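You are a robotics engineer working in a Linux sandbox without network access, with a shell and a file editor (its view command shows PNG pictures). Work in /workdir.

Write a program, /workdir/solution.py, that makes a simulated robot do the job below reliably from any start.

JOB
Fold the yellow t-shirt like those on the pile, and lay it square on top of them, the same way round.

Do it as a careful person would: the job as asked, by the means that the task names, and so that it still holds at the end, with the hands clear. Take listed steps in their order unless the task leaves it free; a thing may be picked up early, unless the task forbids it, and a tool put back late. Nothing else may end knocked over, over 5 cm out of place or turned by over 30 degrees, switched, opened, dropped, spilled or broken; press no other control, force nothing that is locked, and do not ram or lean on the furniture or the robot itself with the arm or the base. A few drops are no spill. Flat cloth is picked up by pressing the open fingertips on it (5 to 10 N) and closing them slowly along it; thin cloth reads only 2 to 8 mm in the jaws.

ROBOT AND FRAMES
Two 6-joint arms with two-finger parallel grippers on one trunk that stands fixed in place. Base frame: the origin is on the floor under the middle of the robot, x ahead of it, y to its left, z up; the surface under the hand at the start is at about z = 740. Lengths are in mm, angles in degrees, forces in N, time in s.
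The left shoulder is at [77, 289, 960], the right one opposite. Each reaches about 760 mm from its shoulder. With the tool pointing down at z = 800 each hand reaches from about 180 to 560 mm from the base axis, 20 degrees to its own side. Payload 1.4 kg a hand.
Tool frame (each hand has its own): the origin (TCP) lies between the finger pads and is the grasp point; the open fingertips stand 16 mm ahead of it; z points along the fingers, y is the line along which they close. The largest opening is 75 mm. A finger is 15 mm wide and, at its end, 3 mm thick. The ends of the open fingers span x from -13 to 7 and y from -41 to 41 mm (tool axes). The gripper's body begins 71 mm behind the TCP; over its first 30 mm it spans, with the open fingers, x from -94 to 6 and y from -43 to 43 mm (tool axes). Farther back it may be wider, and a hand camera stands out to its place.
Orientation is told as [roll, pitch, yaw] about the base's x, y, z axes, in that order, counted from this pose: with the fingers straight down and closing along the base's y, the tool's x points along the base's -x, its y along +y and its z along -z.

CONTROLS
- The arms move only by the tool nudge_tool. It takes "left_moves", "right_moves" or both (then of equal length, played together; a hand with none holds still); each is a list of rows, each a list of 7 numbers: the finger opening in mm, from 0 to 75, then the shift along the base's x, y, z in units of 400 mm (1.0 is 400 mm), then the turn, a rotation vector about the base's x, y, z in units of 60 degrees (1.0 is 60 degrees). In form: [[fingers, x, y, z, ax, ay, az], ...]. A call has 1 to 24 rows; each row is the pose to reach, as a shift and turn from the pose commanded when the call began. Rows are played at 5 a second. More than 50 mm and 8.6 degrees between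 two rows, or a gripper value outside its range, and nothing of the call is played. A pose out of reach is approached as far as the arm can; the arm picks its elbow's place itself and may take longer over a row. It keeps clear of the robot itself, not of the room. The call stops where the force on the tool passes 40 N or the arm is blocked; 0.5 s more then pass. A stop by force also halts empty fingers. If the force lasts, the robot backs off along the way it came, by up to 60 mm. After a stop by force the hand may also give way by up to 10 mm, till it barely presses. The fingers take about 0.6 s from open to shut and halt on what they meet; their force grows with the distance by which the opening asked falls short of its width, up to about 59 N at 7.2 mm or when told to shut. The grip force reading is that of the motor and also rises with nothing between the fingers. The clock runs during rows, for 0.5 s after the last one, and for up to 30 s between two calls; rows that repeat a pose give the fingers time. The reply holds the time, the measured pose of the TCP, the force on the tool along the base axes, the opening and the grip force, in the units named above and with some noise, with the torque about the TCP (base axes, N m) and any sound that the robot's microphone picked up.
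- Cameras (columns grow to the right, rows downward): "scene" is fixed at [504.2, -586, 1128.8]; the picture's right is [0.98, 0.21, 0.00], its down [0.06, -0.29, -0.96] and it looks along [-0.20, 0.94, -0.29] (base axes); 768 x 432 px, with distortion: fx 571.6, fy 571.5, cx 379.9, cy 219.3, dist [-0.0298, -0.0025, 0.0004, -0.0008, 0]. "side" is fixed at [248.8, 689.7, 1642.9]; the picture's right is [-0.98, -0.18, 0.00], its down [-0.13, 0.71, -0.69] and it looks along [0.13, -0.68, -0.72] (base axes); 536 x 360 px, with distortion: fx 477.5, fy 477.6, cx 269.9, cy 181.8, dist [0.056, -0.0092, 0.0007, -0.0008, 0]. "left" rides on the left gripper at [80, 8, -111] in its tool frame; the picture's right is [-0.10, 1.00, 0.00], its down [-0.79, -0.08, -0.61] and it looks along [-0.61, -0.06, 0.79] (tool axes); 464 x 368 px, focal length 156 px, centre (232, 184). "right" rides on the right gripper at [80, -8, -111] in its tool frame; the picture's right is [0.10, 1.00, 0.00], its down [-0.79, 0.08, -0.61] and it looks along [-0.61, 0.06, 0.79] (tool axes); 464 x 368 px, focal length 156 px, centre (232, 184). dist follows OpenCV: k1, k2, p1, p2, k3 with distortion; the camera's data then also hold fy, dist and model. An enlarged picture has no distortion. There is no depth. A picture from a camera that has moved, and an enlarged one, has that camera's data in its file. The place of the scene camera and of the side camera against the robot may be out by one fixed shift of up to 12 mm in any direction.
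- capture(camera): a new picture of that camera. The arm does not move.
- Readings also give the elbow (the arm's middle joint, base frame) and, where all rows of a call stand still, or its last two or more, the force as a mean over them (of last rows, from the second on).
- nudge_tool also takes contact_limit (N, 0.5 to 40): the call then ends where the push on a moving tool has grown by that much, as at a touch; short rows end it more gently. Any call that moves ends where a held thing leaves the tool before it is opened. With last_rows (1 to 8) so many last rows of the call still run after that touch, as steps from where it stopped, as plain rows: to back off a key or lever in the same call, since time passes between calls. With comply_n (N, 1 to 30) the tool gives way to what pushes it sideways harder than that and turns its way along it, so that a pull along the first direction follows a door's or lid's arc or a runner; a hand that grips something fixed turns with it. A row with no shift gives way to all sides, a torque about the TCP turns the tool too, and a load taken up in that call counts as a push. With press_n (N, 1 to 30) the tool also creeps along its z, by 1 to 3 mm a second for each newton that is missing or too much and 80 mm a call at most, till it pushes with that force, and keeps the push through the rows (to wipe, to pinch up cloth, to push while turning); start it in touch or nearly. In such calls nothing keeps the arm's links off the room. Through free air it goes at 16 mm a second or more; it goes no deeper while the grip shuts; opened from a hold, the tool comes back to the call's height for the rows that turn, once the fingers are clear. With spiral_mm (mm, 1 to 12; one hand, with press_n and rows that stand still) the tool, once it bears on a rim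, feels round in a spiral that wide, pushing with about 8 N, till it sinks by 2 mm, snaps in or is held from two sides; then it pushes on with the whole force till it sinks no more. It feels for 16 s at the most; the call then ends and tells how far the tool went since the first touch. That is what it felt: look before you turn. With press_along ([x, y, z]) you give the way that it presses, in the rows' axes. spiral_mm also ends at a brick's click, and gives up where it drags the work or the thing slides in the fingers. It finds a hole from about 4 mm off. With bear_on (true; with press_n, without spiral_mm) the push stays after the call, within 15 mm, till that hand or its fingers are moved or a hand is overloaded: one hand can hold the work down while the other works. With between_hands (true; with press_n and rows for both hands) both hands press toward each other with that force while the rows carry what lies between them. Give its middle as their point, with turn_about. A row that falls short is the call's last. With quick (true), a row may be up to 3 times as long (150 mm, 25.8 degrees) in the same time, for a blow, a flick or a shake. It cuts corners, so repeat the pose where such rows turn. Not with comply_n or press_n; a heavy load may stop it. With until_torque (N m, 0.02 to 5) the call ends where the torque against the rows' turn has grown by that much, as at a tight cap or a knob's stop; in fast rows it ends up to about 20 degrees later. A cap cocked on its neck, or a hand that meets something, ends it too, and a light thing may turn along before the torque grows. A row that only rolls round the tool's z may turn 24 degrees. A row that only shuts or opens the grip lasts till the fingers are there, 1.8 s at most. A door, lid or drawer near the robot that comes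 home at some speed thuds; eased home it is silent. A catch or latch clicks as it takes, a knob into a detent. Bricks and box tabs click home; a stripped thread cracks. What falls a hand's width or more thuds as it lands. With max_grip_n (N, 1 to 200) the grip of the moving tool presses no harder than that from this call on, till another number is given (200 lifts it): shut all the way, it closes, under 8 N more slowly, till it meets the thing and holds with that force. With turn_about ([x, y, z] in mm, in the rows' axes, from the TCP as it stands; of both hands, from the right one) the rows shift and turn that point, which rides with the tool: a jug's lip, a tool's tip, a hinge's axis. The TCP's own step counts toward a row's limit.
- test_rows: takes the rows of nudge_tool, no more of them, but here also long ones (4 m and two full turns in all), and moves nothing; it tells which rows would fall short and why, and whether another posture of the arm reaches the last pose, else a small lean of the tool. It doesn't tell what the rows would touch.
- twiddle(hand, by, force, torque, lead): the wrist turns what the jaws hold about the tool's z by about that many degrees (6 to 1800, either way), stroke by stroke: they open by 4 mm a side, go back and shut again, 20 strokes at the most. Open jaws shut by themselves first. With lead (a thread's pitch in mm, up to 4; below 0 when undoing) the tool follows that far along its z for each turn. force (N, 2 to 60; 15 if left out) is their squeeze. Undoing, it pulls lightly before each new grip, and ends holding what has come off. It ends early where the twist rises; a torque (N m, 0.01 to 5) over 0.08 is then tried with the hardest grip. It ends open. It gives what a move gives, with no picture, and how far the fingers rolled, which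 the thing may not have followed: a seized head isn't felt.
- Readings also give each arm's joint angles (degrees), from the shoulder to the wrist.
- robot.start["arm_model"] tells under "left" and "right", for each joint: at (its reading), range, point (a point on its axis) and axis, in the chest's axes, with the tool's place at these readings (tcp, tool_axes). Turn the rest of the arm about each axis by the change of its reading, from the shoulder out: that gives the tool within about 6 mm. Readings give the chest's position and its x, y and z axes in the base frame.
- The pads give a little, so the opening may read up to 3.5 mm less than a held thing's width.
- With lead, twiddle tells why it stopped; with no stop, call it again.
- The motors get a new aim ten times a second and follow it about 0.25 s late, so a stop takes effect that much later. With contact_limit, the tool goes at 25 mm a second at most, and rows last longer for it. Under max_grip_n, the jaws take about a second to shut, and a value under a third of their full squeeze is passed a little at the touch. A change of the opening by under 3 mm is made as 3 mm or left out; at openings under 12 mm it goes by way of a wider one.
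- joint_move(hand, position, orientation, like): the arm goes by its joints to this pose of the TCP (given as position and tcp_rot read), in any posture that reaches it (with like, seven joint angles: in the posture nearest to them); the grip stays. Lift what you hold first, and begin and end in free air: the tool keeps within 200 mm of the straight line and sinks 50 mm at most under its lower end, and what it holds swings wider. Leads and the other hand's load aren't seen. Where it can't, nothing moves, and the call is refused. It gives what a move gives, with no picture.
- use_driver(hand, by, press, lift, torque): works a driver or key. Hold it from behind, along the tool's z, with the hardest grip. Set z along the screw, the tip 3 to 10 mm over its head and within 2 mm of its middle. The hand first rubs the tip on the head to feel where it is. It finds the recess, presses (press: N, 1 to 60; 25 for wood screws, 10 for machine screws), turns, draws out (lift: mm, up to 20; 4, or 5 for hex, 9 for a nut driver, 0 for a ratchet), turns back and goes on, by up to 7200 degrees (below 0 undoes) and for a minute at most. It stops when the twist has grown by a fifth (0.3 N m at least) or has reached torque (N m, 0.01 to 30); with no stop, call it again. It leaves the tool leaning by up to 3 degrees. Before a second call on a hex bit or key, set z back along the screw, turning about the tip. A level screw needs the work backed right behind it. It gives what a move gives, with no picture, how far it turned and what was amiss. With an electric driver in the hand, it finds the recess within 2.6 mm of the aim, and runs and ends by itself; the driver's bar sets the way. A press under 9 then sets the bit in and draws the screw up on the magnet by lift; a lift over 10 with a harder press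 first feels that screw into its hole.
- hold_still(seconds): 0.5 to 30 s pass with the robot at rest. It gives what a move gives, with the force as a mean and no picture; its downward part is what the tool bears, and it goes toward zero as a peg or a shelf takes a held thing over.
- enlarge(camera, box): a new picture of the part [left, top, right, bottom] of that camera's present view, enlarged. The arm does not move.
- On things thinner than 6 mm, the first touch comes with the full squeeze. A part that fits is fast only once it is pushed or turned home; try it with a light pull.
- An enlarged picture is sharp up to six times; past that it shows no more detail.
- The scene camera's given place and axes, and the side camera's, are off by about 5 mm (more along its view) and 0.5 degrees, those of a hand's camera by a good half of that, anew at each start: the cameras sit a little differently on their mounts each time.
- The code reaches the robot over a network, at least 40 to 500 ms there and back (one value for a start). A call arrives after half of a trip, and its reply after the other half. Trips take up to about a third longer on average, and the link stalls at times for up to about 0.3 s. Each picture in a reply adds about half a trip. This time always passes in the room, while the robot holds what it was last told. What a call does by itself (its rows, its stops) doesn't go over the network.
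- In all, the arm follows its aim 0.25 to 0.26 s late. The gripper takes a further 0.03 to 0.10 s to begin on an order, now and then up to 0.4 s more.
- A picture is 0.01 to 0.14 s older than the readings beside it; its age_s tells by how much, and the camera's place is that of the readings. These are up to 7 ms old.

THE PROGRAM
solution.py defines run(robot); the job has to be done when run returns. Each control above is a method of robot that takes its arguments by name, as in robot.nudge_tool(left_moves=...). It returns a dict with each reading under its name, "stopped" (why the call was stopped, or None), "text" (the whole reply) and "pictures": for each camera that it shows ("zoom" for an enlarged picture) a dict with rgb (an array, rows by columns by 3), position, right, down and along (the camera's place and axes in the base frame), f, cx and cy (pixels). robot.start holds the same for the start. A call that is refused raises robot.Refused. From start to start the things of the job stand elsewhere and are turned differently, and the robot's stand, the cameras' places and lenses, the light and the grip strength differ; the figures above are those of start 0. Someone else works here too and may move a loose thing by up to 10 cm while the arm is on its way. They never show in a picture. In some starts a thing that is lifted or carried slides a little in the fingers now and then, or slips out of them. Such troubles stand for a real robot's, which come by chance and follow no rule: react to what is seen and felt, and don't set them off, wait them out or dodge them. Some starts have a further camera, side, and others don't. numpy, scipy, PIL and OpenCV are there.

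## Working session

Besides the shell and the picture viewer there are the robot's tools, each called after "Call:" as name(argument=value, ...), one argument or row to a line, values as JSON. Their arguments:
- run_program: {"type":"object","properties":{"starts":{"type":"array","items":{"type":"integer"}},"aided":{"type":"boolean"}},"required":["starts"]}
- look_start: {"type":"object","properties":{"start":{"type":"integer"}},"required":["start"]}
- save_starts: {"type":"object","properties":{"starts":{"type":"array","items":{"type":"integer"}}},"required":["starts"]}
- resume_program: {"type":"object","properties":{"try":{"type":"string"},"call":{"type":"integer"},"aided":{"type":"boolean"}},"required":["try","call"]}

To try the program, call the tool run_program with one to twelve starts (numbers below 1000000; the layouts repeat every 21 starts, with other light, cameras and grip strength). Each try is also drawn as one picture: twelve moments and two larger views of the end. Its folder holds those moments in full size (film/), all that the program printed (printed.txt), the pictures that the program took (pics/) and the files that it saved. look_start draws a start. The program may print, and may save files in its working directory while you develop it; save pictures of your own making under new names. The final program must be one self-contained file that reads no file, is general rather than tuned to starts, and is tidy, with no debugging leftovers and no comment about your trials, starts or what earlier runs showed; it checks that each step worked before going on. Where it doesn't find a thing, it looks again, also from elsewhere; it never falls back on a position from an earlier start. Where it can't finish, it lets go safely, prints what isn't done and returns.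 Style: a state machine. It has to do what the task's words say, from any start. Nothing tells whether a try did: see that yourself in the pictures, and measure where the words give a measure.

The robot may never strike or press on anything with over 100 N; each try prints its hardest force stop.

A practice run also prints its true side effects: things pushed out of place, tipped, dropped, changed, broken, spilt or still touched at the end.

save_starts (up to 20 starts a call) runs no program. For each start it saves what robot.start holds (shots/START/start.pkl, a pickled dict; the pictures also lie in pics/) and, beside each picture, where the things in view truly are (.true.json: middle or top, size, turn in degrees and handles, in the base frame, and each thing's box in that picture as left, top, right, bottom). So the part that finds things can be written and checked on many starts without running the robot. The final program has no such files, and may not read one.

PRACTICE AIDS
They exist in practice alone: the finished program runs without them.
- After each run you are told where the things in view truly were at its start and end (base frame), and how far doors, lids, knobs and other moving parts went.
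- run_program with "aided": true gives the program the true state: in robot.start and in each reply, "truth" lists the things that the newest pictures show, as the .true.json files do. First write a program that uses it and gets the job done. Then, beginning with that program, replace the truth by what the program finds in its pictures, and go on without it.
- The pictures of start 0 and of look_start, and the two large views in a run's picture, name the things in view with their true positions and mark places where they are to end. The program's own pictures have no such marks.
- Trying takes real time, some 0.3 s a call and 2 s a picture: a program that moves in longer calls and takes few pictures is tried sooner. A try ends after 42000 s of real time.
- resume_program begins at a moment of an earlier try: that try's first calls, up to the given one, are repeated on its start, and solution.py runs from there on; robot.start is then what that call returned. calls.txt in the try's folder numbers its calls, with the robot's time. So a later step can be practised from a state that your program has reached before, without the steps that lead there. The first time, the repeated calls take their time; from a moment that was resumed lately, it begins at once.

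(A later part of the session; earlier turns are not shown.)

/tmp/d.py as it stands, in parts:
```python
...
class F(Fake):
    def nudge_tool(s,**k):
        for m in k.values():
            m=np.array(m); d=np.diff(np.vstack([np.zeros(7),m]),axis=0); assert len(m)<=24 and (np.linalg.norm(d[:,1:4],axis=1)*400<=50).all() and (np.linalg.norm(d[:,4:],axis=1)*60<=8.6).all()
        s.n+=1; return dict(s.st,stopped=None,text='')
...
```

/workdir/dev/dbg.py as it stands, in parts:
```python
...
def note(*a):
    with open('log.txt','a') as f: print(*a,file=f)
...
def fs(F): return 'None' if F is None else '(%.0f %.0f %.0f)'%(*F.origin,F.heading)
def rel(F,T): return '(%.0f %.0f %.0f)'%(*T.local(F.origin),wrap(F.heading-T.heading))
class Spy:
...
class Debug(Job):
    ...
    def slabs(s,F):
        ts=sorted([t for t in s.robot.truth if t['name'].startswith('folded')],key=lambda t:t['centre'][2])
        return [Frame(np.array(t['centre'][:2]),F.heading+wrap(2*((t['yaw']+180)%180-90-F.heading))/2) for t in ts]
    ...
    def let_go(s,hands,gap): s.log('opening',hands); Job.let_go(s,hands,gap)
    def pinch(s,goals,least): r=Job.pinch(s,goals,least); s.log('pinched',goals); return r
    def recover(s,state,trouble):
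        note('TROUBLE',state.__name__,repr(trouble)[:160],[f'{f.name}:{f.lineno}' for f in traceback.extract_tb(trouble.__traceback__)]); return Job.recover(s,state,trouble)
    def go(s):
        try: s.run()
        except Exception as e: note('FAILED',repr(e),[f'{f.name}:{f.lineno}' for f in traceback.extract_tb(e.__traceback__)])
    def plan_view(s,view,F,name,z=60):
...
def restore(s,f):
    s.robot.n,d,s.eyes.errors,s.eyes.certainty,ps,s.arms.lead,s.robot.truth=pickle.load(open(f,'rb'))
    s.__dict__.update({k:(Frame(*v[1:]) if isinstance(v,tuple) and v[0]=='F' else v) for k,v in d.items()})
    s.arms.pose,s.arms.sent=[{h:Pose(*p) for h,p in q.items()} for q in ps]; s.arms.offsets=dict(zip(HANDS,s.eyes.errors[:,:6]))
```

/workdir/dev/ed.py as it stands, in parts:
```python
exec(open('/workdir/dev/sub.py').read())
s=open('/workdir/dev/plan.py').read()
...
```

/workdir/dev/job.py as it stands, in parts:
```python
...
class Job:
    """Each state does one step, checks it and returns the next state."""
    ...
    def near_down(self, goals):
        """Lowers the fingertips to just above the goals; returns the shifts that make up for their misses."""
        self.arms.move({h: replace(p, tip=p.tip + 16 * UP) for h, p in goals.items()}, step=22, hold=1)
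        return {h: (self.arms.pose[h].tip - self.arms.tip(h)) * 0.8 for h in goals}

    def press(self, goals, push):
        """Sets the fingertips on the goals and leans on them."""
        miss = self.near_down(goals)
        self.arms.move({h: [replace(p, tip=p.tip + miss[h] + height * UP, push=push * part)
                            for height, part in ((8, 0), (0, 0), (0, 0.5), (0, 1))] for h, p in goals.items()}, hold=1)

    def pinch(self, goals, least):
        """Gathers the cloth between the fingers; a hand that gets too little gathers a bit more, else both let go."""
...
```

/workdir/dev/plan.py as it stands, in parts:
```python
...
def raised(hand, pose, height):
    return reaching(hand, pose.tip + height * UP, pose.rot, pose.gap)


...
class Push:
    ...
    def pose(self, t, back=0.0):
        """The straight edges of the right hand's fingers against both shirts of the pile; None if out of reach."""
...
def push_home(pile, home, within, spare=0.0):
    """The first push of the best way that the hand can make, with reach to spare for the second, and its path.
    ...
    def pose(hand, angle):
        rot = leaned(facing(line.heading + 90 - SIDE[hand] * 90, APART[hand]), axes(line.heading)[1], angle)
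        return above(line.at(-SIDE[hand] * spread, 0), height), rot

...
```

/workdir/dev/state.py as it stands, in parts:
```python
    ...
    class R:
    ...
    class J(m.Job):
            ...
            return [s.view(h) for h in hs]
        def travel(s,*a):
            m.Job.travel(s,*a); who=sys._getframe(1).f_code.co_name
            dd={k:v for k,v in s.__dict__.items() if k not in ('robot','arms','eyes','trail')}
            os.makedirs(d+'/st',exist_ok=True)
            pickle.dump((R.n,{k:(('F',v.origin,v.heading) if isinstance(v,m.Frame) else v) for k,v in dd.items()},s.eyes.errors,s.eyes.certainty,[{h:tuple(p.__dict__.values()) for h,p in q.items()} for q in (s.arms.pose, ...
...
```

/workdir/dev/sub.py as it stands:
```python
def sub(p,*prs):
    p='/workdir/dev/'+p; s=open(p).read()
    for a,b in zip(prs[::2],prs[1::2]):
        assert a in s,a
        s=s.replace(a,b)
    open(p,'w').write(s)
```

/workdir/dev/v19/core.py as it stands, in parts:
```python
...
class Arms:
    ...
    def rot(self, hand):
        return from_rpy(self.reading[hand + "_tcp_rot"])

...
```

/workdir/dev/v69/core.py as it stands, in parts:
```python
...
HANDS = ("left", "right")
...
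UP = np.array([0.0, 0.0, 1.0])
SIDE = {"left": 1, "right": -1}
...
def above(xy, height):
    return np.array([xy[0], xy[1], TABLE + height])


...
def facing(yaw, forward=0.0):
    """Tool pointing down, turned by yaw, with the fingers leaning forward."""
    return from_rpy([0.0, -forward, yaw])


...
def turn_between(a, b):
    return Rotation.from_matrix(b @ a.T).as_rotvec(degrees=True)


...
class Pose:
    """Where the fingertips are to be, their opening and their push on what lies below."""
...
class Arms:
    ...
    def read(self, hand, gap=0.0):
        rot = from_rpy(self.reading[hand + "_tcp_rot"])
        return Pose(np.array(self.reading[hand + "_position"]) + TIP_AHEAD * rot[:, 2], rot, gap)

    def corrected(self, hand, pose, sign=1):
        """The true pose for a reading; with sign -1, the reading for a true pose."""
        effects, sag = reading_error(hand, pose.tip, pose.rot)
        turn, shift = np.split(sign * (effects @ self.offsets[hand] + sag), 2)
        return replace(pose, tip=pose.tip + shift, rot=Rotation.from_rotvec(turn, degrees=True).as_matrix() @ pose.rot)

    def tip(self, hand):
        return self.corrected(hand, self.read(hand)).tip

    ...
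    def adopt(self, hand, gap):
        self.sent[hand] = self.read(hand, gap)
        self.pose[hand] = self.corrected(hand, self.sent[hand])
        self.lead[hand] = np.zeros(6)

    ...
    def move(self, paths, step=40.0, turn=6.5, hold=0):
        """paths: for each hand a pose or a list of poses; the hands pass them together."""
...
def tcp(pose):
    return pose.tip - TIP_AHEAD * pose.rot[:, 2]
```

```bash
cd /workdir && export OMP_NUM_THREADS=1 OPENBLAS_NUM_THREADS=1 && cat > dev/truth_069.txt <<E
94500 435 -412 795 554 -371 447 -408 -73 446 -402 -75
94502 319 -359 793 423 -306 328 -354 -69 328 -351 -73
94505 546 -358 792 660 -365 561 -364 -100 560 -366 -103
94506 316 -349 793 428 -342 313 -346 -87 314 -343 -90
94508 420 -324 792 540 -316 436 -325 -90 437 -327 -94
94509 425 -324 792 537 -346 426 -318 -102 426 -319 -104
94511 548 -227 793 656 -204 548 -231 -78 549 -224 -82
94512 451 -321 793 547 -352 445 -325 -100 432 -248 -136
94514 430 -392 794 536 -383 433 -390 -87 434 -386 -89
94516 331 -305 793 429 -362 340 -314 -126 339 -307 -129
94518 402 -439 792 518 -429 409 -441 -86 411 -436 -90
94519 477 -459 792 587 -439 474 -460 -83 474 -455 -84
E
(python3 dev/rp2.py 069 94512; python3 dev/state.py 069_start94512; python3 dev/rp3.py 069 94512; cp dev/t.png dev/t2.png) > dev/o1.txt 2>&1 ; python3 dev/rp.py 069; cat dev/o1.txt; cut -c1-60 runs/069_start94512/calls.txt | sed -n 60,95p | tr '\n' ';'; cat runs/069_start94512/printed.txt
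```

```text
94500 L0 mid [-13.  -0.] z 795.0 neck [113.   4.] print turn -4 fit 0.95 seen size [231. 183.] over 4 | pile off 11 mm -8 deg | pushes 2 
94502 L2 mid [-10.  -1.] z 793.0 neck [106.  11.] print turn 4 fit 0.97 seen size [229. 199.] over 8 | pile off 9 mm -5 deg | pushes 2 
94505 L5 mid [-16.   3.] z 792.0 neck [98. 16.] print turn 2 fit 1.00 seen size [210. 186.] over 2 | pile off 15 mm 7 deg | pushes 3 
94506 L6 mid [ 3. -3.] z 793.0 neck [115.  -2.] print turn -1 fit 1.00 seen size [228. 189.] over 8 | pile off 4 mm -15 deg | pushes 2 
94508 L8 mid [-16.   1.] z 792.0 neck [104.   9.] print turn 5 fit 1.00 seen size [230. 197.] over 12 | pile off 14 mm -3 deg | pushes 2 
94509 L9 mid [ 0. -6.] z 792.0 neck [114.  -4.] print turn -2 fit 1.00 seen size [234. 193.] over 14 | pile off 16 mm -15 deg | pushes 2 
94511 L11 mid [1. 4.] z 793.0 neck [111.   4.] print turn -2 fit 0.95 seen size [212. 187.] over 2 | pile off 26 mm -1 deg | pushes 3 
94512 L12 mid [5. 5.] z 793.0 neck [105.  -9.] print turn -7 fit 0.76 seen size [269. 269.] over 70 | pile off 60 mm -18 deg | pushes 2 
94514 L14 mid [-3. -2.] z 794.0 neck [103.   2.] print turn -4 fit 0.87 seen size [230. 183.] over 4 | pile off 17 mm -5 deg | pushes 2 
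94516 L16 mid [-13.   2.] z 793.0 neck [100.  13.] print turn 1 fit 0.88 seen size [222. 189.] over 2 | pile off 4 mm -7 deg | pushes 2 
94518 L18 mid [-7.  2.] z 792.0 neck [110.   4.] print turn -0 fit 1.00 seen size [228. 185.] over 2 | pile off 11 mm -5 deg | pushes 2 
94519 L19 mid [3. 1.] z 792.0 neck [115.   7.] print turn 2 fit 1.00 seen size [234. 188.] over 8 | pile off 17 mm -5 deg | pushes 3 
94512 halved [485. 158.] -53 pile [ 439. -198.] -65 off L [ 0.1  0.1 -0.1 -2.2  0.9  0.1] R [-0.2  0.   0.1 -0.2  1.7 -0.1]
   push dir 315 chord 140 turn  48 tip [476. -96. 751.] read z 755 q [28. 59. 64. 53.  2. 35.] lean 4 | moved 114 of 140, turned 64
   push dir  90 chord  28 turn -14 tip [ 400. -416.  751.] read z 750 q [-24.  36. 109.  34.  -4. -74.] lean 4 | moved 13 of 28, turned -6
/workdir/runs/069_start94512 survey:1 grip_shirt:4 find:16 find:18 draw_pile:20 find:26 draw_pile:28 find:34 find:36 grip_halved:38 smooth:54 find:63 smooth:54 find:63 find:56 return_pile:57 find:61 return_pile:81 find:85 park:83 of 91
94512 halved (102 -8 -1) pile (7 -7 5) stack (-276 147 -6) print (-160 136 3)
60 140.8 s nudge_tool;61 145.4 s nudge_tool;62 149.4 s nudge_tool;63 154.4 s nudge_tool;64 158.4 s nudge_tool;65 162.5 s nudge_tool;66 167.3 s nudge_tool;67 171.8 s nudge_tool;68 173.5 s nudge_tool;69 175.1 s nudge_tool;70 180.1 s nudge_tool;71 188.1 s nudge_tool;72 194.1 s nudge_tool;73 199.7 s nudge_tool;74 205.3 s nudge_tool;75 210.9 s nudge_tool;76 216.5 s nudge_tool;77 222.1 s nudge_tool;78 226.7 s nudge_tool;79 229.3 s nudge_tool;80 229.6 s capture;81 232.7 s nudge_tool;82 233.0 s capture;83 237.4 s nudge_tool;84 239.2 s nudge_tool;85 245.0 s nudge_tool;86 246.7 s nudge_tool;87 251.9 s nudge_tool;88 252.2 s capture;89 255.4 s nudge_tool;90 255.7 s capture;91 258.9 s nudge_tool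;
```

View /workdir/dev/t.png

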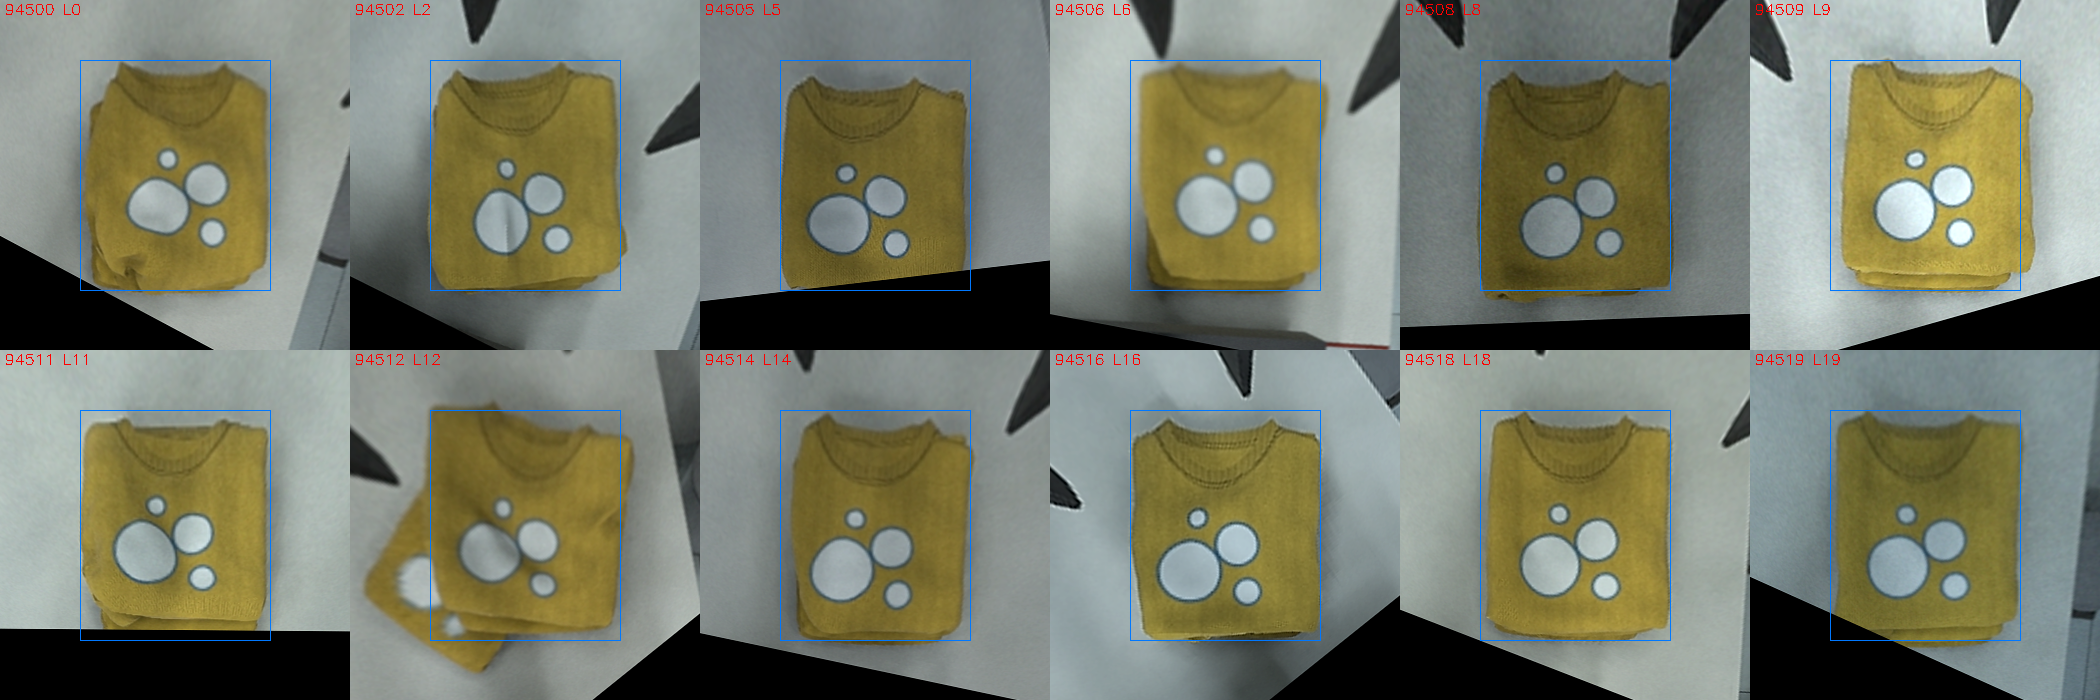

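View /workdir/dev/t2.png

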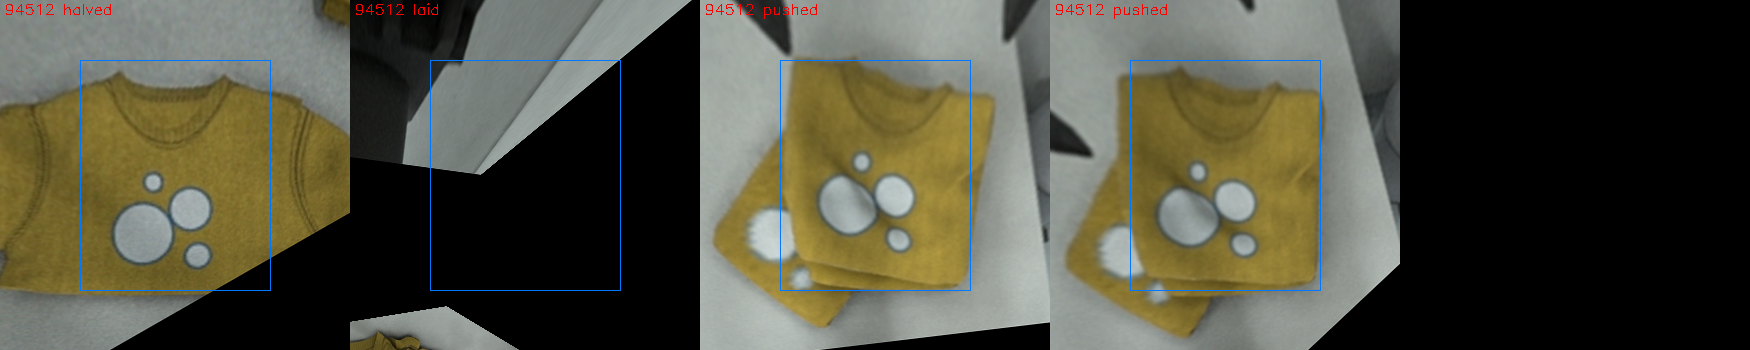

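```bash
cd /workdir && export OMP_NUM_THREADS=1 OPENBLAS_NUM_THREADS=1; cut -c1-60 runs/069_start94512/calls.txt | sed -n 30,70p | tr '\n' ';'; ls runs/069_start94512/pics | grep png | tr '\n' ' '; python3 dev/rp3.py 069 94500 94502 94514 94511; python3 dev/rp2.py 069 94500 94502
```

```text
30 71.2 s nudge_tool;31 73.0 s nudge_tool;32 75.4 s nudge_tool;33 76.8 s nudge_tool;34 81.2 s nudge_tool;35 81.5 s capture;36 84.8 s nudge_tool;37 85.0 s capture;38 91.5 s nudge_tool;39 91.8 s capture;40 92.3 s capture;41 94.7 s nudge_tool;42 96.5 s nudge_tool;43 102.3 s nudge_tool;44 103.6 s nudge_tool;45 104.8 s nudge_tool;46 106.4 s nudge_tool;47 108.0 s nudge_tool;48 110.4 s nudge_tool;49 112.1 s nudge_tool;50 113.7 s nudge_tool;51 115.3 s nudge_tool;52 121.1 s nudge_tool;53 121.4 s capture;54 128.0 s nudge_tool;55 128.3 s capture;56 128.8 s capture;57 131.4 s nudge_tool;58 133.8 s nudge_tool;59 139.6 s nudge_tool;60 140.8 s nudge_tool;61 145.4 s nudge_tool;62 149.4 s nudge_tool;63 154.4 s nudge_tool;64 158.4 s nudge_tool;65 162.5 s nudge_tool;66 167.3 s nudge_tool;67 171.8 s nudge_tool;68 173.5 s nudge_tool;69 175.1 s nudge_tool;70 180.1 s nudge_tool;000_left.png 000_right.png 000_scene.png 000_side.png 002_left.png 003_right.png 006_left.png 007_right.png 022_left.png 024_right.png 027_right.png 034_right.png 037_right.png 045_right.png 047_left.png 050_left.png 051_right.png 067_left.png 070_left.png 071_right.png 104_right.png 106_right.png 113_right.png 115_right.png 94500 halved (97 2 2) pile (1 -13 8) stack (9 -2 1) print (16 1 -2)
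94502 halved (101 -2 1) pile (5 -9 5) stack (4 -9 1) print (6 7 4)
94511 halved (100 -5 -1) pile (4 -17 8) stack (8 -2 -1) print (15 7 -1)
94514 halved (104 -3 1) pile (9 -14 8) stack (7 -0 -2) print (5 12 -4)
94500 halved [489. 168.] -50 pile [ 431. -195.] -62 off L [ 0.1  0.1 -0.1 -0.  -1.6  3.1] R [-0.2  0.1 -0.1 -2.2  3.4  0.4]
   push dir 315 chord 140 turn  48 tip [454. -89. 751.] read z 754 q [31. 55. 73. 49.  3. 42.] lean 4 | moved 137 of 140, turned 48
   push dir 270 chord  70 turn  35 tip [ 435. -236.  751.] read z 752 q [ 14.  40. 101.  37.   4.  62.] lean 4 | moved 71 of 70, turned 32
94502 halved [489. 162.] -51 pile [ 437. -196.] -65 off L [-0.1  0.  -0.  -0.2 -0.1 -0.1] R [ 0.   0.1  0.2  1.5 -0.3  0. ]
   push dir 270 chord 190 turn  72 tip [ 506. -132.  751.] read z 756 q [21. 65. 53. 58.  0.  6.] lean 4 | moved 199 of 190, turned 69
   push dir  90 chord  30 turn  15 tip [ 377. -478.  751.] read z 752 q [-33.  38. 104.  35.  -3. -51.] lean 4 | moved 28 of 30, turned 15
```

View /workdir/dev/t.png

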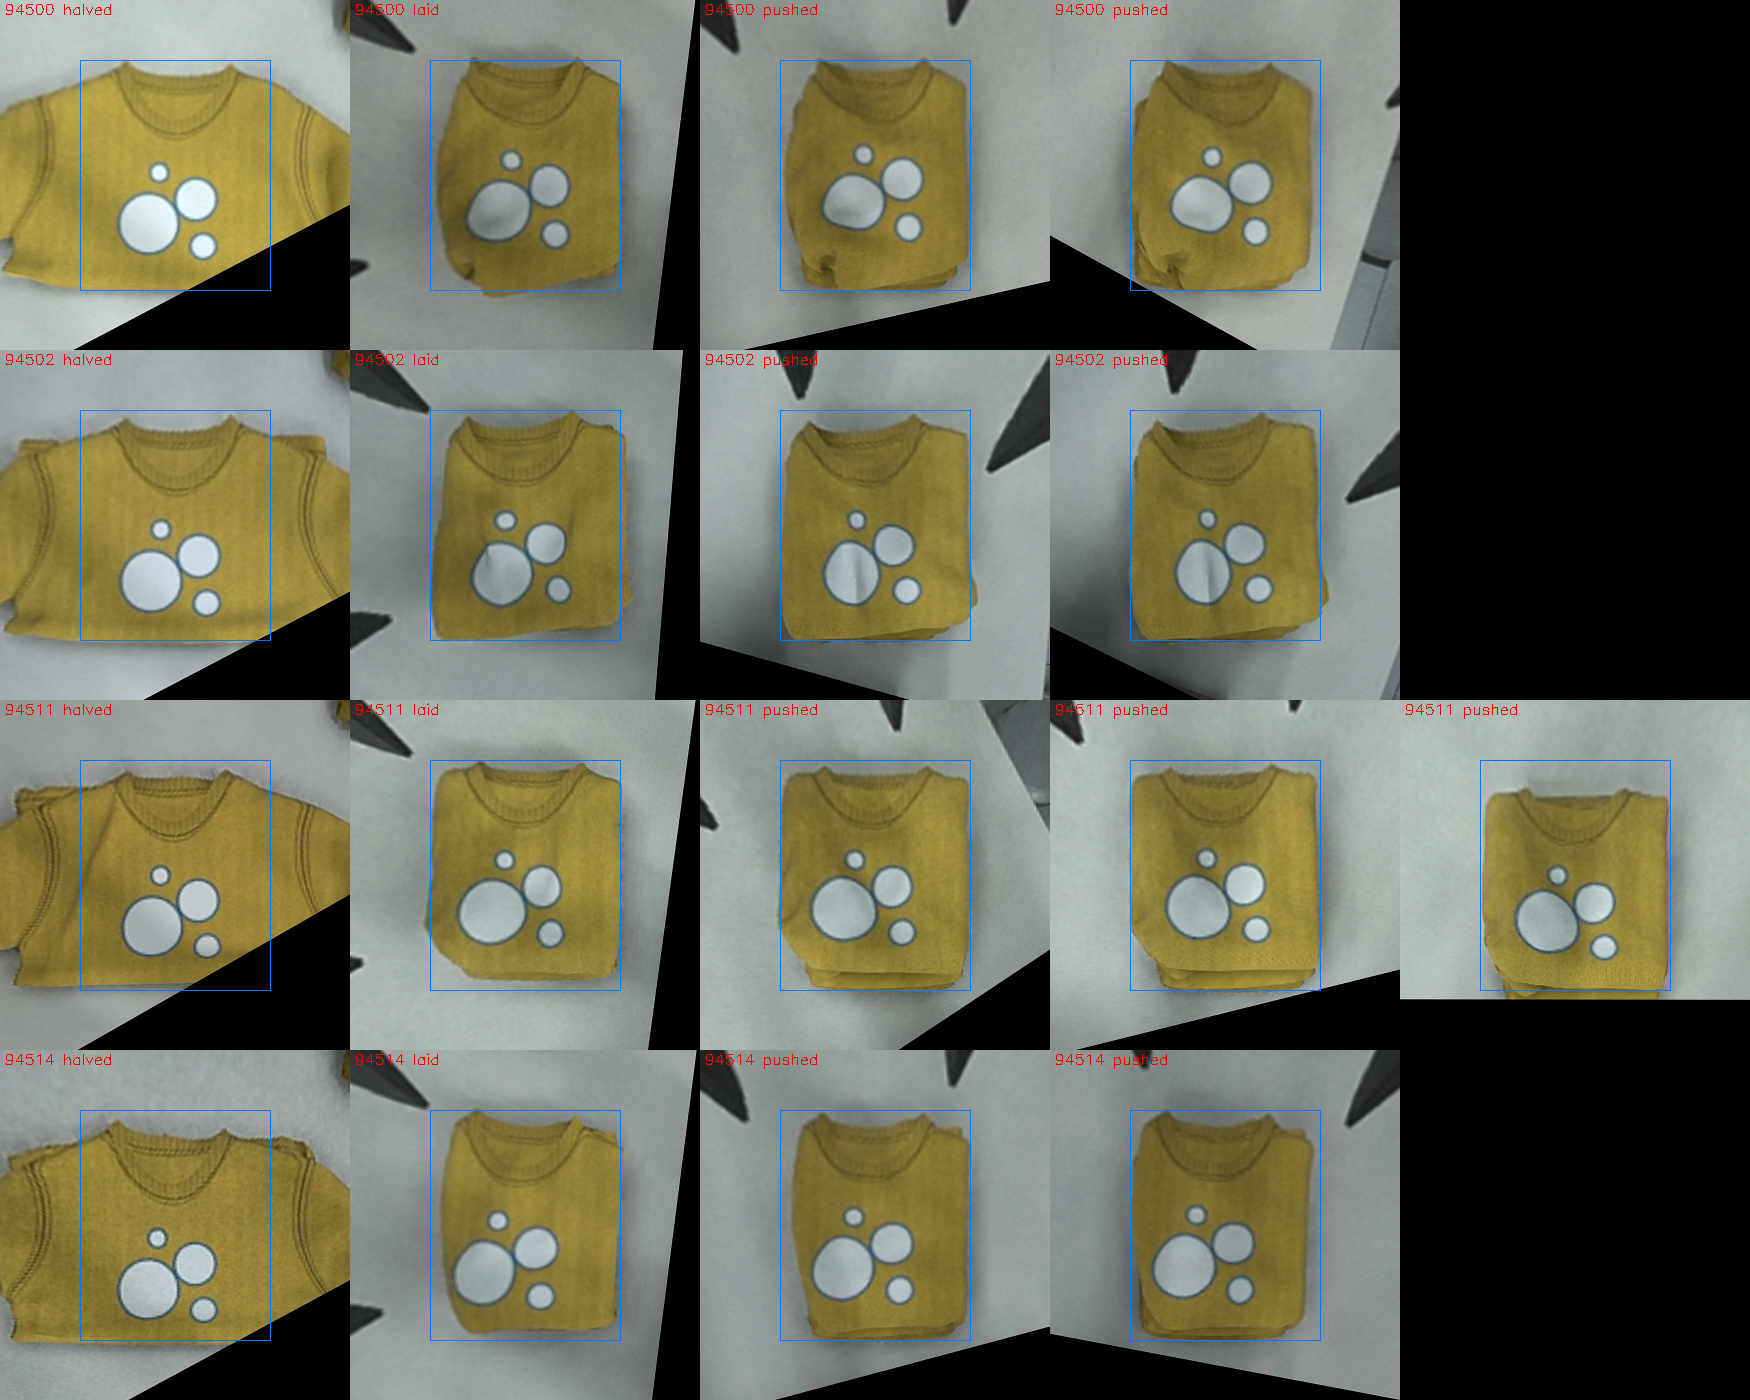

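View /workdir/runs/069_start94512/film.png

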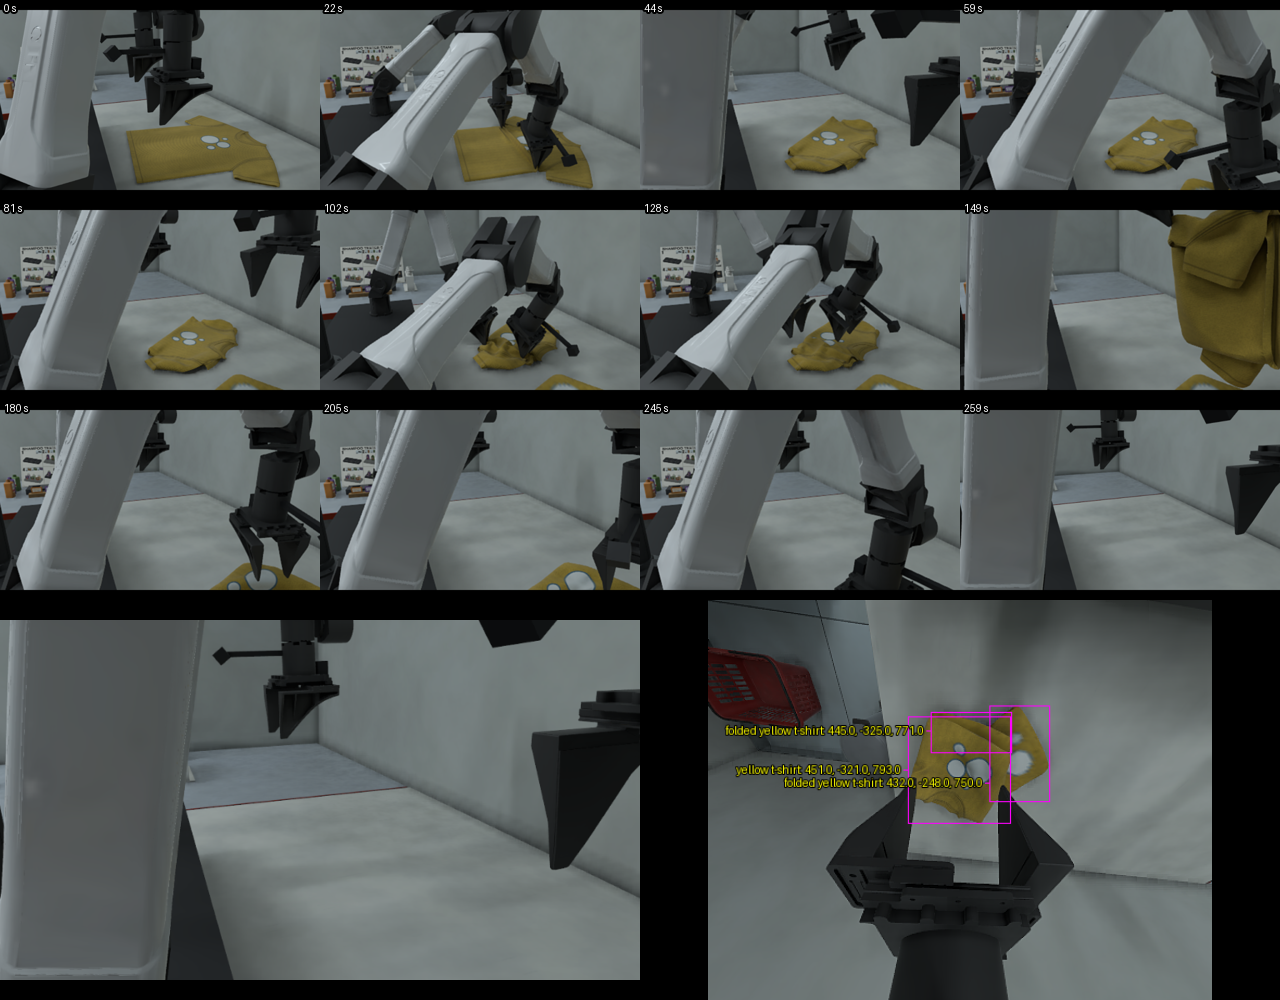

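```bash
cd /workdir && export OMP_NUM_THREADS=1 OPENBLAS_NUM_THREADS=1; python3 - <<'E'
exec(open('/workdir/dev/sub.py').read())
sub('state.py',"        def travel(s,*a):\n","""        def pinch(s,goals,least):
            r=m.Job.pinch(s,goals,least)
            nxt=[c for c in caps if c>R.n]
            return r and not (s.halved and len(Q['left'])>0)
        def travel(s,*a):\n""")
E
python3 dev/state.py 069_start94512
cat > dev/e28.py <<'E'
class Try(Debug):
    def locate(s,*a): return Job.locate(s,*a)
    def where(s,tag,F):
        A=s.arms; s.robot.capture(camera='right'); T=s.slabs(F); r=A.corrected('right',A.read('right')).rot; u=A.pose['right'].rot[:2,0]; u=u/np.linalg.norm(u); t=A.tip('right')
        note(tag,'tip',t,'e',t-A.pose['right'].tip,'lean %.1f sway %.1f'%(np.degrees(np.arcsin(-r[:2,2]@u)),np.degrees(np.arcsin(r[2,1]))),'F',np.array(A.reading['right_ft_force']),*[fs(x) for x in T],rel(T[0],T[-1]))
def begin(robot,name,call):
    J=Try(Spy(robot)); restore(J,f'/workdir/runs/{name}/st/{call}.pkl'); return J
def pieces(J,dz=0,step=14):
    A=J.arms; push,ps=push_home(J.pile,J.home,2.6,spare=20) or push_home(J.pile,J.home,2.6)
    ps=[replace(p,tip=p.tip+dz*UP) for p in ps]
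    miss=J.near_down({'right':ps[0]})['right']; note('miss',miss)
    ps=[replace(p,tip=p.tip+miss*(k<2)) for k,p in enumerate(ps)]
    for a,b in ((0,2),(2,3),(3,4),(4,5),(5,6),(6,8)):
        A.move({'right':ps[a:b]},step=step,turn=6); J.where(f'{a}:{b}',J.pile)
    return ps
E
echo "def run(robot): pieces(begin(robot,'069_start94512',83))" > dev/go.py; ls runs/069_start94512/st
dev/mk.sh dev/core.py dev/see.py dev/plan.py dev/job.py dev/dbg.py dev/e28.py dev/go.py
```

```text
/workdir/runs/069_start94512 survey:1 grip_shirt:4 find:16 find:18 draw_pile:20 find:26 draw_pile:28 find:34 find:36 grip_halved:38 find:46 grip_halved:54 smooth:70 find:79 find:81 return_pile:83 find:87 return_pile:89 find:93 park:91 of 91
1.pkl
16.pkl
18.pkl
20.pkl
26.pkl
28.pkl
34.pkl
36.pkl
38.pkl
4.pkl
46.pkl
54.pkl
56.pkl
57.pkl
61.pkl
63.pkl
70.pkl
79.pkl
81.pkl
83.pkl
85.pkl
87.pkl
89.pkl
91.pkl
93.pkl
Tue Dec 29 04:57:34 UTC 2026
```

Call:
resume_program(
  try="069_start94512",
  call=83,
  aided=true,
)

```text
start 94512: the program ran to its end; ended at 251 s after 13 calls; force stops 1, the hardest at 40 N; side effects: tee pile was pushed out of place; tee pile is still touched; kid tee is still touched; picture: runs/070_start94512/film.png
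truly, at the start (base frame, mm): yellow t-shirt middle [485.0, 157.0, 742.0], its own corners (two of the hem, then the upper outer ends) [[276.0, 351.0, 742.0], [235.0, 20.0, 742.0], [568.0, -107.0, 743.0], [630.0, 393.0, 743.0]], the middle of its top edge [686.0, 132.0, 742.0], 100% lying open; folded yellow t-shirt middle [452.0, -314.0, 771.0], turned -116.0 degrees; folded yellow t-shirt middle [451.0, -305.0, 750.0], turned -118.0 degrees
truly, at the end (base frame, mm): yellow t-shirt middle [447.0, -291.0, 793.0], its own corners (two of the hem, then the upper outer ends) [[545.0, -320.0, 783.0], [491.0, -402.0, 783.0], [477.0, -294.0, 793.0], [479.0, -339.0, 783.0]], the middle of its top edge [534.0, -341.0, 786.0], 28% lying open; folded yellow t-shirt middle [432.0, -243.0, 750.0], turned -141.0 degrees; folded yellow t-shirt middle [439.0, -295.0, 771.0], turned -112.0 degrees
```

```bash
cd /workdir && cp dev/v62/solution.py solution.py; d=$(ls -d runs/* | tail -1); cat $d/log.txt $d/printed.txt; ls $d/pics
```

```text
push push_home 315/140/48 0.2s
miss [ -7.  -6. -14.]
0:2 tip [477. -95. 746.] e [8. 8. 9.] lean 4.8 sway -1.5 F [ 9.  8. -2.] (432 -212 -64) (433 -215 -62) (-3 1 -2)
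2:3 tip [ 464. -104.  761.] e [ 8.  5. 10.] lean 4.6 sway -1.7 F [ 8.  7. -2.] (430 -221 -62) (431 -224 -60) (-3 1 -2)
3:4 tip [ 444. -117.  760.] e [5. 7. 9.] lean 4.6 sway -0.9 F [ 7.  7. -3.] (430 -222 -61) (430 -235 -52) (-10 8 -9)
4:5 tip [ 430. -134.  761.] e [ 7.  6. 10.] lean 4.9 sway -1.1 F [ 6.  7. -2.] (431 -236 -54) (432 -251 -44) (-11 10 -10)
5:6 tip [ 413. -153.  763.] e [ 4.  5. 12.] lean 4.8 sway -0.8 F [ 6.  4. -4.] (431 -238 -54) (435 -266 -36) (-20 20 -18)
6:8 tip [ 391. -194.  765.] e [ 5.  5. 14.] lean 5.0 sway -1.2 F [ 4.  2. -2.] (432 -243 -51) (439 -295 -22) (-26 46 -29)
112_right.json
112_right.png
114_right.json
114_right.png
116_right.json
116_right.png
118_right.json
118_right.png
120_right.json
120_right.png
122_right.json
122_right.png
```

```bash
cd /workdir && cat > dev/e29.py <<'E'
def run(robot):
    J=Debug(Spy(robot)); A=J.arms; np.set_printoptions(precision=1,suppress=True)
    P={h:Pose(above([330,SIDE[h]*(400 if h=='left' else 190)],90),facing(0),40.) for h in HANDS}
    def check(tag):
        A.move({h:raised(h,p,60) for h,p in P.items()},step=25); A.move(P,step=25,hold=1)
        note(tag,*[(h,A.tip(h)-P[h].tip,turn_between(P[h].rot,A.corrected(h,A.read(h)).rot)) for h in HANDS])
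    def show(tag): note(tag,*[(h,'read-sent',A.read(h).tip-A.sent[h].tip,'F',A.reading[h+'_ft_force']) for h in HANDS],A.reading['stopped'])
    J.travel(P); check('fresh'); check('fresh')
    down={h:replace(p,tip=p.tip-90*UP) for h,p in P.items()}
    def ram(both):
        J.press(down,7); show('pressed')
        rows={'left_moves':[[40,0,0,-k*0.05,0,0,0] for k in range(1,13)]}
        if both: rows['right_moves']=[[40,0,0,0,0,0,0]]*12
        A.reading=A.robot.nudge_tool(**rows); show('stopped'); note(A.reading['text'].split('\n')[-2:])
        for h in HANDS if both else ['left']: A.adopt(h,40.)
    ram(True); check('after two-hand stop')
    ram(False); check('after one-hand stop')
E
dev/mk.sh dev/core.py dev/see.py dev/plan.py dev/job.py dev/dbg.py dev/e29.py
```

```text
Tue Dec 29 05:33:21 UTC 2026
```

Call:
run_program(
  starts=[13],
  aided=true,
)

```text
start 13: the program ran to its end; ended at 26 s after 15 calls; force stops 2, the hardest at 52 N; side effects: none; picture: runs/071_start13/film.png
truly, at the start (base frame, mm): yellow t-shirt middle [541.0, -59.0, 742.0], its own corners (two of the hem, then the upper outer ends) [[301.0, 95.0, 742.0], [319.0, -238.0, 742.0], [670.0, -304.0, 743.0], [642.0, 199.0, 743.0]], the middle of its top edge [744.0, -48.0, 742.0], 100% lying open; folded yellow t-shirt middle [385.0, -458.0, 771.0], turned -117.0 degrees; folded yellow t-shirt middle [383.0, -449.0, 750.0], turned -120.0 degrees
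truly, at the end (base frame, mm): yellow t-shirt middle [541.0, -59.0, 742.0], its own corners (two of the hem, then the upper outer ends) [[301.0, 95.0, 742.0], [319.0, -238.0, 742.0], [670.0, -304.0, 742.0], [642.0, 199.0, 742.0]], the middle of its top edge [744.0, -48.0, 742.0], 100% lying open; folded yellow t-shirt middle [383.0, -449.0, 750.0], turned -120.0 degrees; folded yellow t-shirt middle [385.0, -458.0, 771.0], turned -117.0 degrees
```

```bash
cd /workdir && cp dev/v62/solution.py solution.py; d=$(ls -d runs/* | tail -1); cat $d/log.txt $d/printed.txt
```

```text
fresh ('left', array([-3.7,  3.9, -2.4]), array([0.7, 1. , 0.1])) ('right', array([-2.1, -2.1, -2.3]), array([-0.5,  0.3,  0.4]))
fresh ('left', array([-5.2,  3.7, -1.9]), array([0.6, 0.9, 0.1])) ('right', array([-3. , -2.3, -2. ]), array([-0.6,  0.5,  0.4]))
- pressed #7 t=12.8 w25 | l [330.5 398.2 741.2] e[-4.4  1.2 -0.2] F[-1.2  1.1 11.1] g39.3 | r [ 327.3 -191.4  742. ] e[-5.7 -3.4  0.4] F[-1.5 -1.1 11.4] g40.0
pressed ('left', 'read-sent', array([ 3.3,  4.6, 16.2]), 'F', [-1.2, 1.1, 11.1]) ('right', 'read-sent', array([ 0.6,  4.5, 17.4]), 'F', [-1.5, -1.1, 11.4]) None
STOP 8 ["left joints allow a turn about the tool's z of: [100.0, -140.0]", "right joints allow a turn about the tool's z of: [100.0, -140.0]", 'stops so far: 1, the hardest at 51 N', 'stopped in row 4 (left hand): the force on the tool passed its limit at 51 N (the readings are from after the stop); the commanded pose is now the measured one'] ('left', [329.3, 398.4, 756.0], [5.0, 1.1, 4.6], [-16.9, 34.9, 0.0, 115.6, 33.2, 91.1, -16.7]) ('right', [324.8, -191.4, 757.3], [0.8, 0.1, 2.8], [19.6, 32.7, 0.0, 118.5, 30.3, 90.3, 19.1]) 12
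stopped ('left', 'read-sent', array([ 3.4,  5.5, 16.4]), 'F', [5.0, 1.1, 4.6]) ('right', 'read-sent', array([ 0.2,  5.1, 18. ]), 'F', [0.8, 0.1, 2.8]) stopped in row 4 (left hand): the force on the tool passed its limit at 51 N (the readings are from after the stop); the commanded pose is now the measured one
['stops so far: 1, the hardest at 51 N', 'stopped in row 4 (left hand): the force on the tool passed its limit at 51 N (the readings are from after the stop); the commanded pose is now the measured one']
after two-hand stop ('left', array([-5.2, -2.3, -7.6]), array([-0.5,  0.1, -0.2])) ('right', array([-2.9, -0.1, -2.8]), array([ 0.1,  0.7, -0.1]))
- pressed #12 t=20.9 w47 | l [328.5 399.4 741.1] e[-7.6 -2.4 -5.6] F[-0.1 -0.1 12.8] g39.3 | r [ 327.1 -190.7  741.8] e[-5.9 -0.6 -0.3] F[-3.   0.7 12.3] g40.0
pressed ('left', 'read-sent', array([ 0.4,  2.4, 11.8]), 'F', [-0.1, -0.1, 12.8]) ('right', 'read-sent', array([ 1.9,  2.6, 16.3]), 'F', [-3.0, 0.7, 12.3]) None
STOP 13 ["left joints allow a turn about the tool's z of: [100.0, -140.0]", 'stops so far: 2, the hardest at 52 N', 'stopped in row 4 (left hand): the force on the tool passed its limit at 52 N (the readings are from after the stop); the commanded pose is now the measured one'] ('left', [327.1, 399.5, 755.9], [5.9, -0.6, 3.5], [-17.5, 33.9, 0.0, 117.1, 31.9, 90.4, -17.6]) 12
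stopped ('left', 'read-sent', array([ 0.7,  3.2, 12. ]), 'F', [5.9, -0.6, 3.5]) ('right', 'read-sent', array([ 1.4,  3.1, 17.4]), 'F', [0.4, -0.2, 3.2]) stopped in row 4 (left hand): the force on the tool passed its limit at 52 N (the readings are from after the stop); the commanded pose is now the measured one
['stops so far: 2, the hardest at 52 N', 'stopped in row 4 (left hand): the force on the tool passed its limit at 52 N (the readings are from after the stop); the commanded pose is now the measured one']
after one-hand stop ('left', array([-4.4, -2.5, -7.9]), array([-0.8, -0.2,  0.4])) ('right', array([-0.6,  2.2, 14.3]), array([ 0.5,  0.5, -0.7]))
```

```bash
cd /workdir && cat > dev/e29.py <<'E'
def run(robot):
    J=Debug(Spy(robot)); A=J.arms; np.set_printoptions(precision=1,suppress=True)
    P={h:Pose(above([330,SIDE[h]*(400 if h=='left' else 190)],90),facing(0),40.) for h in HANDS}
    def check(tag):
        A.move({h:raised(h,p,60) for h,p in P.items()},step=25); A.move(P,step=25,hold=1)
        note(tag,*[(h,A.tip(h)-P[h].tip,turn_between(P[h].rot,A.corrected(h,A.read(h)).rot)) for h in HANDS])
    def show(tag): note(tag,A.reading['time'],*[(h,'read-sent',A.read(h).tip-A.sent[h].tip,'F',A.reading[h+'_ft_force']) for h in HANDS],A.reading['stopped'])
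    def anchor(hands=HANDS):
        for h in hands:
            s=A.sent[h]; rpy=Rotation.from_matrix(s.rot@np.diag([-1.,1,-1])).as_euler('xyz',degrees=True)
            A.reading=A.robot.joint_move(hand=h,position=[float(x) for x in tcp(s)],orientation=[float(x) for x in rpy],like=list(A.reading[h+'_joint angles'])); show('anchored '+h); note(A.reading['text'].split('\n')[-1:])
    J.travel(P); check('fresh'); check('fresh'); show('before'); anchor(); check('anchored'); check('anchored')
    down={h:replace(p,tip=p.tip-90*UP) for h,p in P.items()}
    def ram():
        J.press(down,7); show('pressed')
        A.reading=A.robot.nudge_tool(left_moves=[[40,0,0,-k*0.04,0,0,0] for k in range(1,13)]); show('stopped')
        for h in HANDS: A.adopt(h,40.)
    ram(); check('after stop'); check('after stop'); anchor(); check('anchored'); check('anchored')
    J.press({'right':down['right']},7); show('pressed')
    A.reading=A.robot.nudge_tool(left_moves=[[40,k*0.05,0,k*0.04,0,0,0] for k in range(1,11)]+[[40,0.5+k*0.08,0,0.4,0,0,0] for k in range(1,4)]); show('far'); note(A.reading['text'].split('\n')[-2:])
    A.adopt('left',40.); check('after far'); check('after far')
E
dev/mk.sh dev/core.py dev/see.py dev/plan.py dev/job.py dev/dbg.py dev/e29.py
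```

```text
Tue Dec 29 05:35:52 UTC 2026
```

Call:
run_program(
  starts=[13,34],
  aided=true,
)

```text
start 13: the program ran to its end; ended at 46 s after 31 calls; force stops 1, the hardest at 50 N; side effects: none; picture: runs/072_start13/film.png
truly, at the start (base frame, mm): yellow t-shirt middle [541.0, -59.0, 742.0], its own corners (two of the hem, then the upper outer ends) [[301.0, 95.0, 742.0], [319.0, -238.0, 742.0], [670.0, -304.0, 743.0], [642.0, 199.0, 743.0]], the middle of its top edge [744.0, -48.0, 742.0], 100% lying open; folded yellow t-shirt middle [385.0, -458.0, 771.0], turned -117.0 degrees; folded yellow t-shirt middle [383.0, -449.0, 750.0], turned -120.0 degrees
truly, at the end (base frame, mm): yellow t-shirt middle [541.0, -59.0, 742.0], its own corners (two of the hem, then the upper outer ends) [[301.0, 95.0, 742.0], [319.0, -238.0, 742.0], [670.0, -304.0, 742.0], [642.0, 199.0, 742.0]], the middle of its top edge [744.0, -48.0, 742.0], 100% lying open; folded yellow t-shirt middle [383.0, -449.0, 750.0], turned -120.0 degrees; folded yellow t-shirt middle [385.0, -458.0, 771.0], turned -117.0 degrees

start 34: the program ran to its end; ended at 48 s after 31 calls; force stops 1, the hardest at 50 N; side effects: none; picture: runs/072_start34/film.png
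truly, at the start (base frame, mm): yellow t-shirt middle [541.0, -59.0, 742.0], its own corners (two of the hem, then the upper outer ends) [[301.0, 95.0, 742.0], [319.0, -238.0, 742.0], [670.0, -304.0, 743.0], [642.0, 199.0, 743.0]], the middle of its top edge [744.0, -48.0, 742.0], 100% lying open; folded yellow t-shirt middle [385.0, -458.0, 771.0], turned -117.0 degrees; folded yellow t-shirt middle [383.0, -449.0, 750.0], turned -120.0 degrees
truly, at the end (base frame, mm): yellow t-shirt middle [541.0, -59.0, 742.0], its own corners (two of the hem, then the upper outer ends) [[301.0, 95.0, 742.0], [319.0, -237.0, 742.0], [670.0, -304.0, 742.0], [642.0, 199.0, 742.0]], the middle of its top edge [744.0, -48.0, 742.0], 100% lying open; folded yellow t-shirt middle [383.0, -449.0, 750.0], turned -120.0 degrees; folded yellow t-shirt middle [385.0, -458.0, 771.0], turned -117.0 degrees
```

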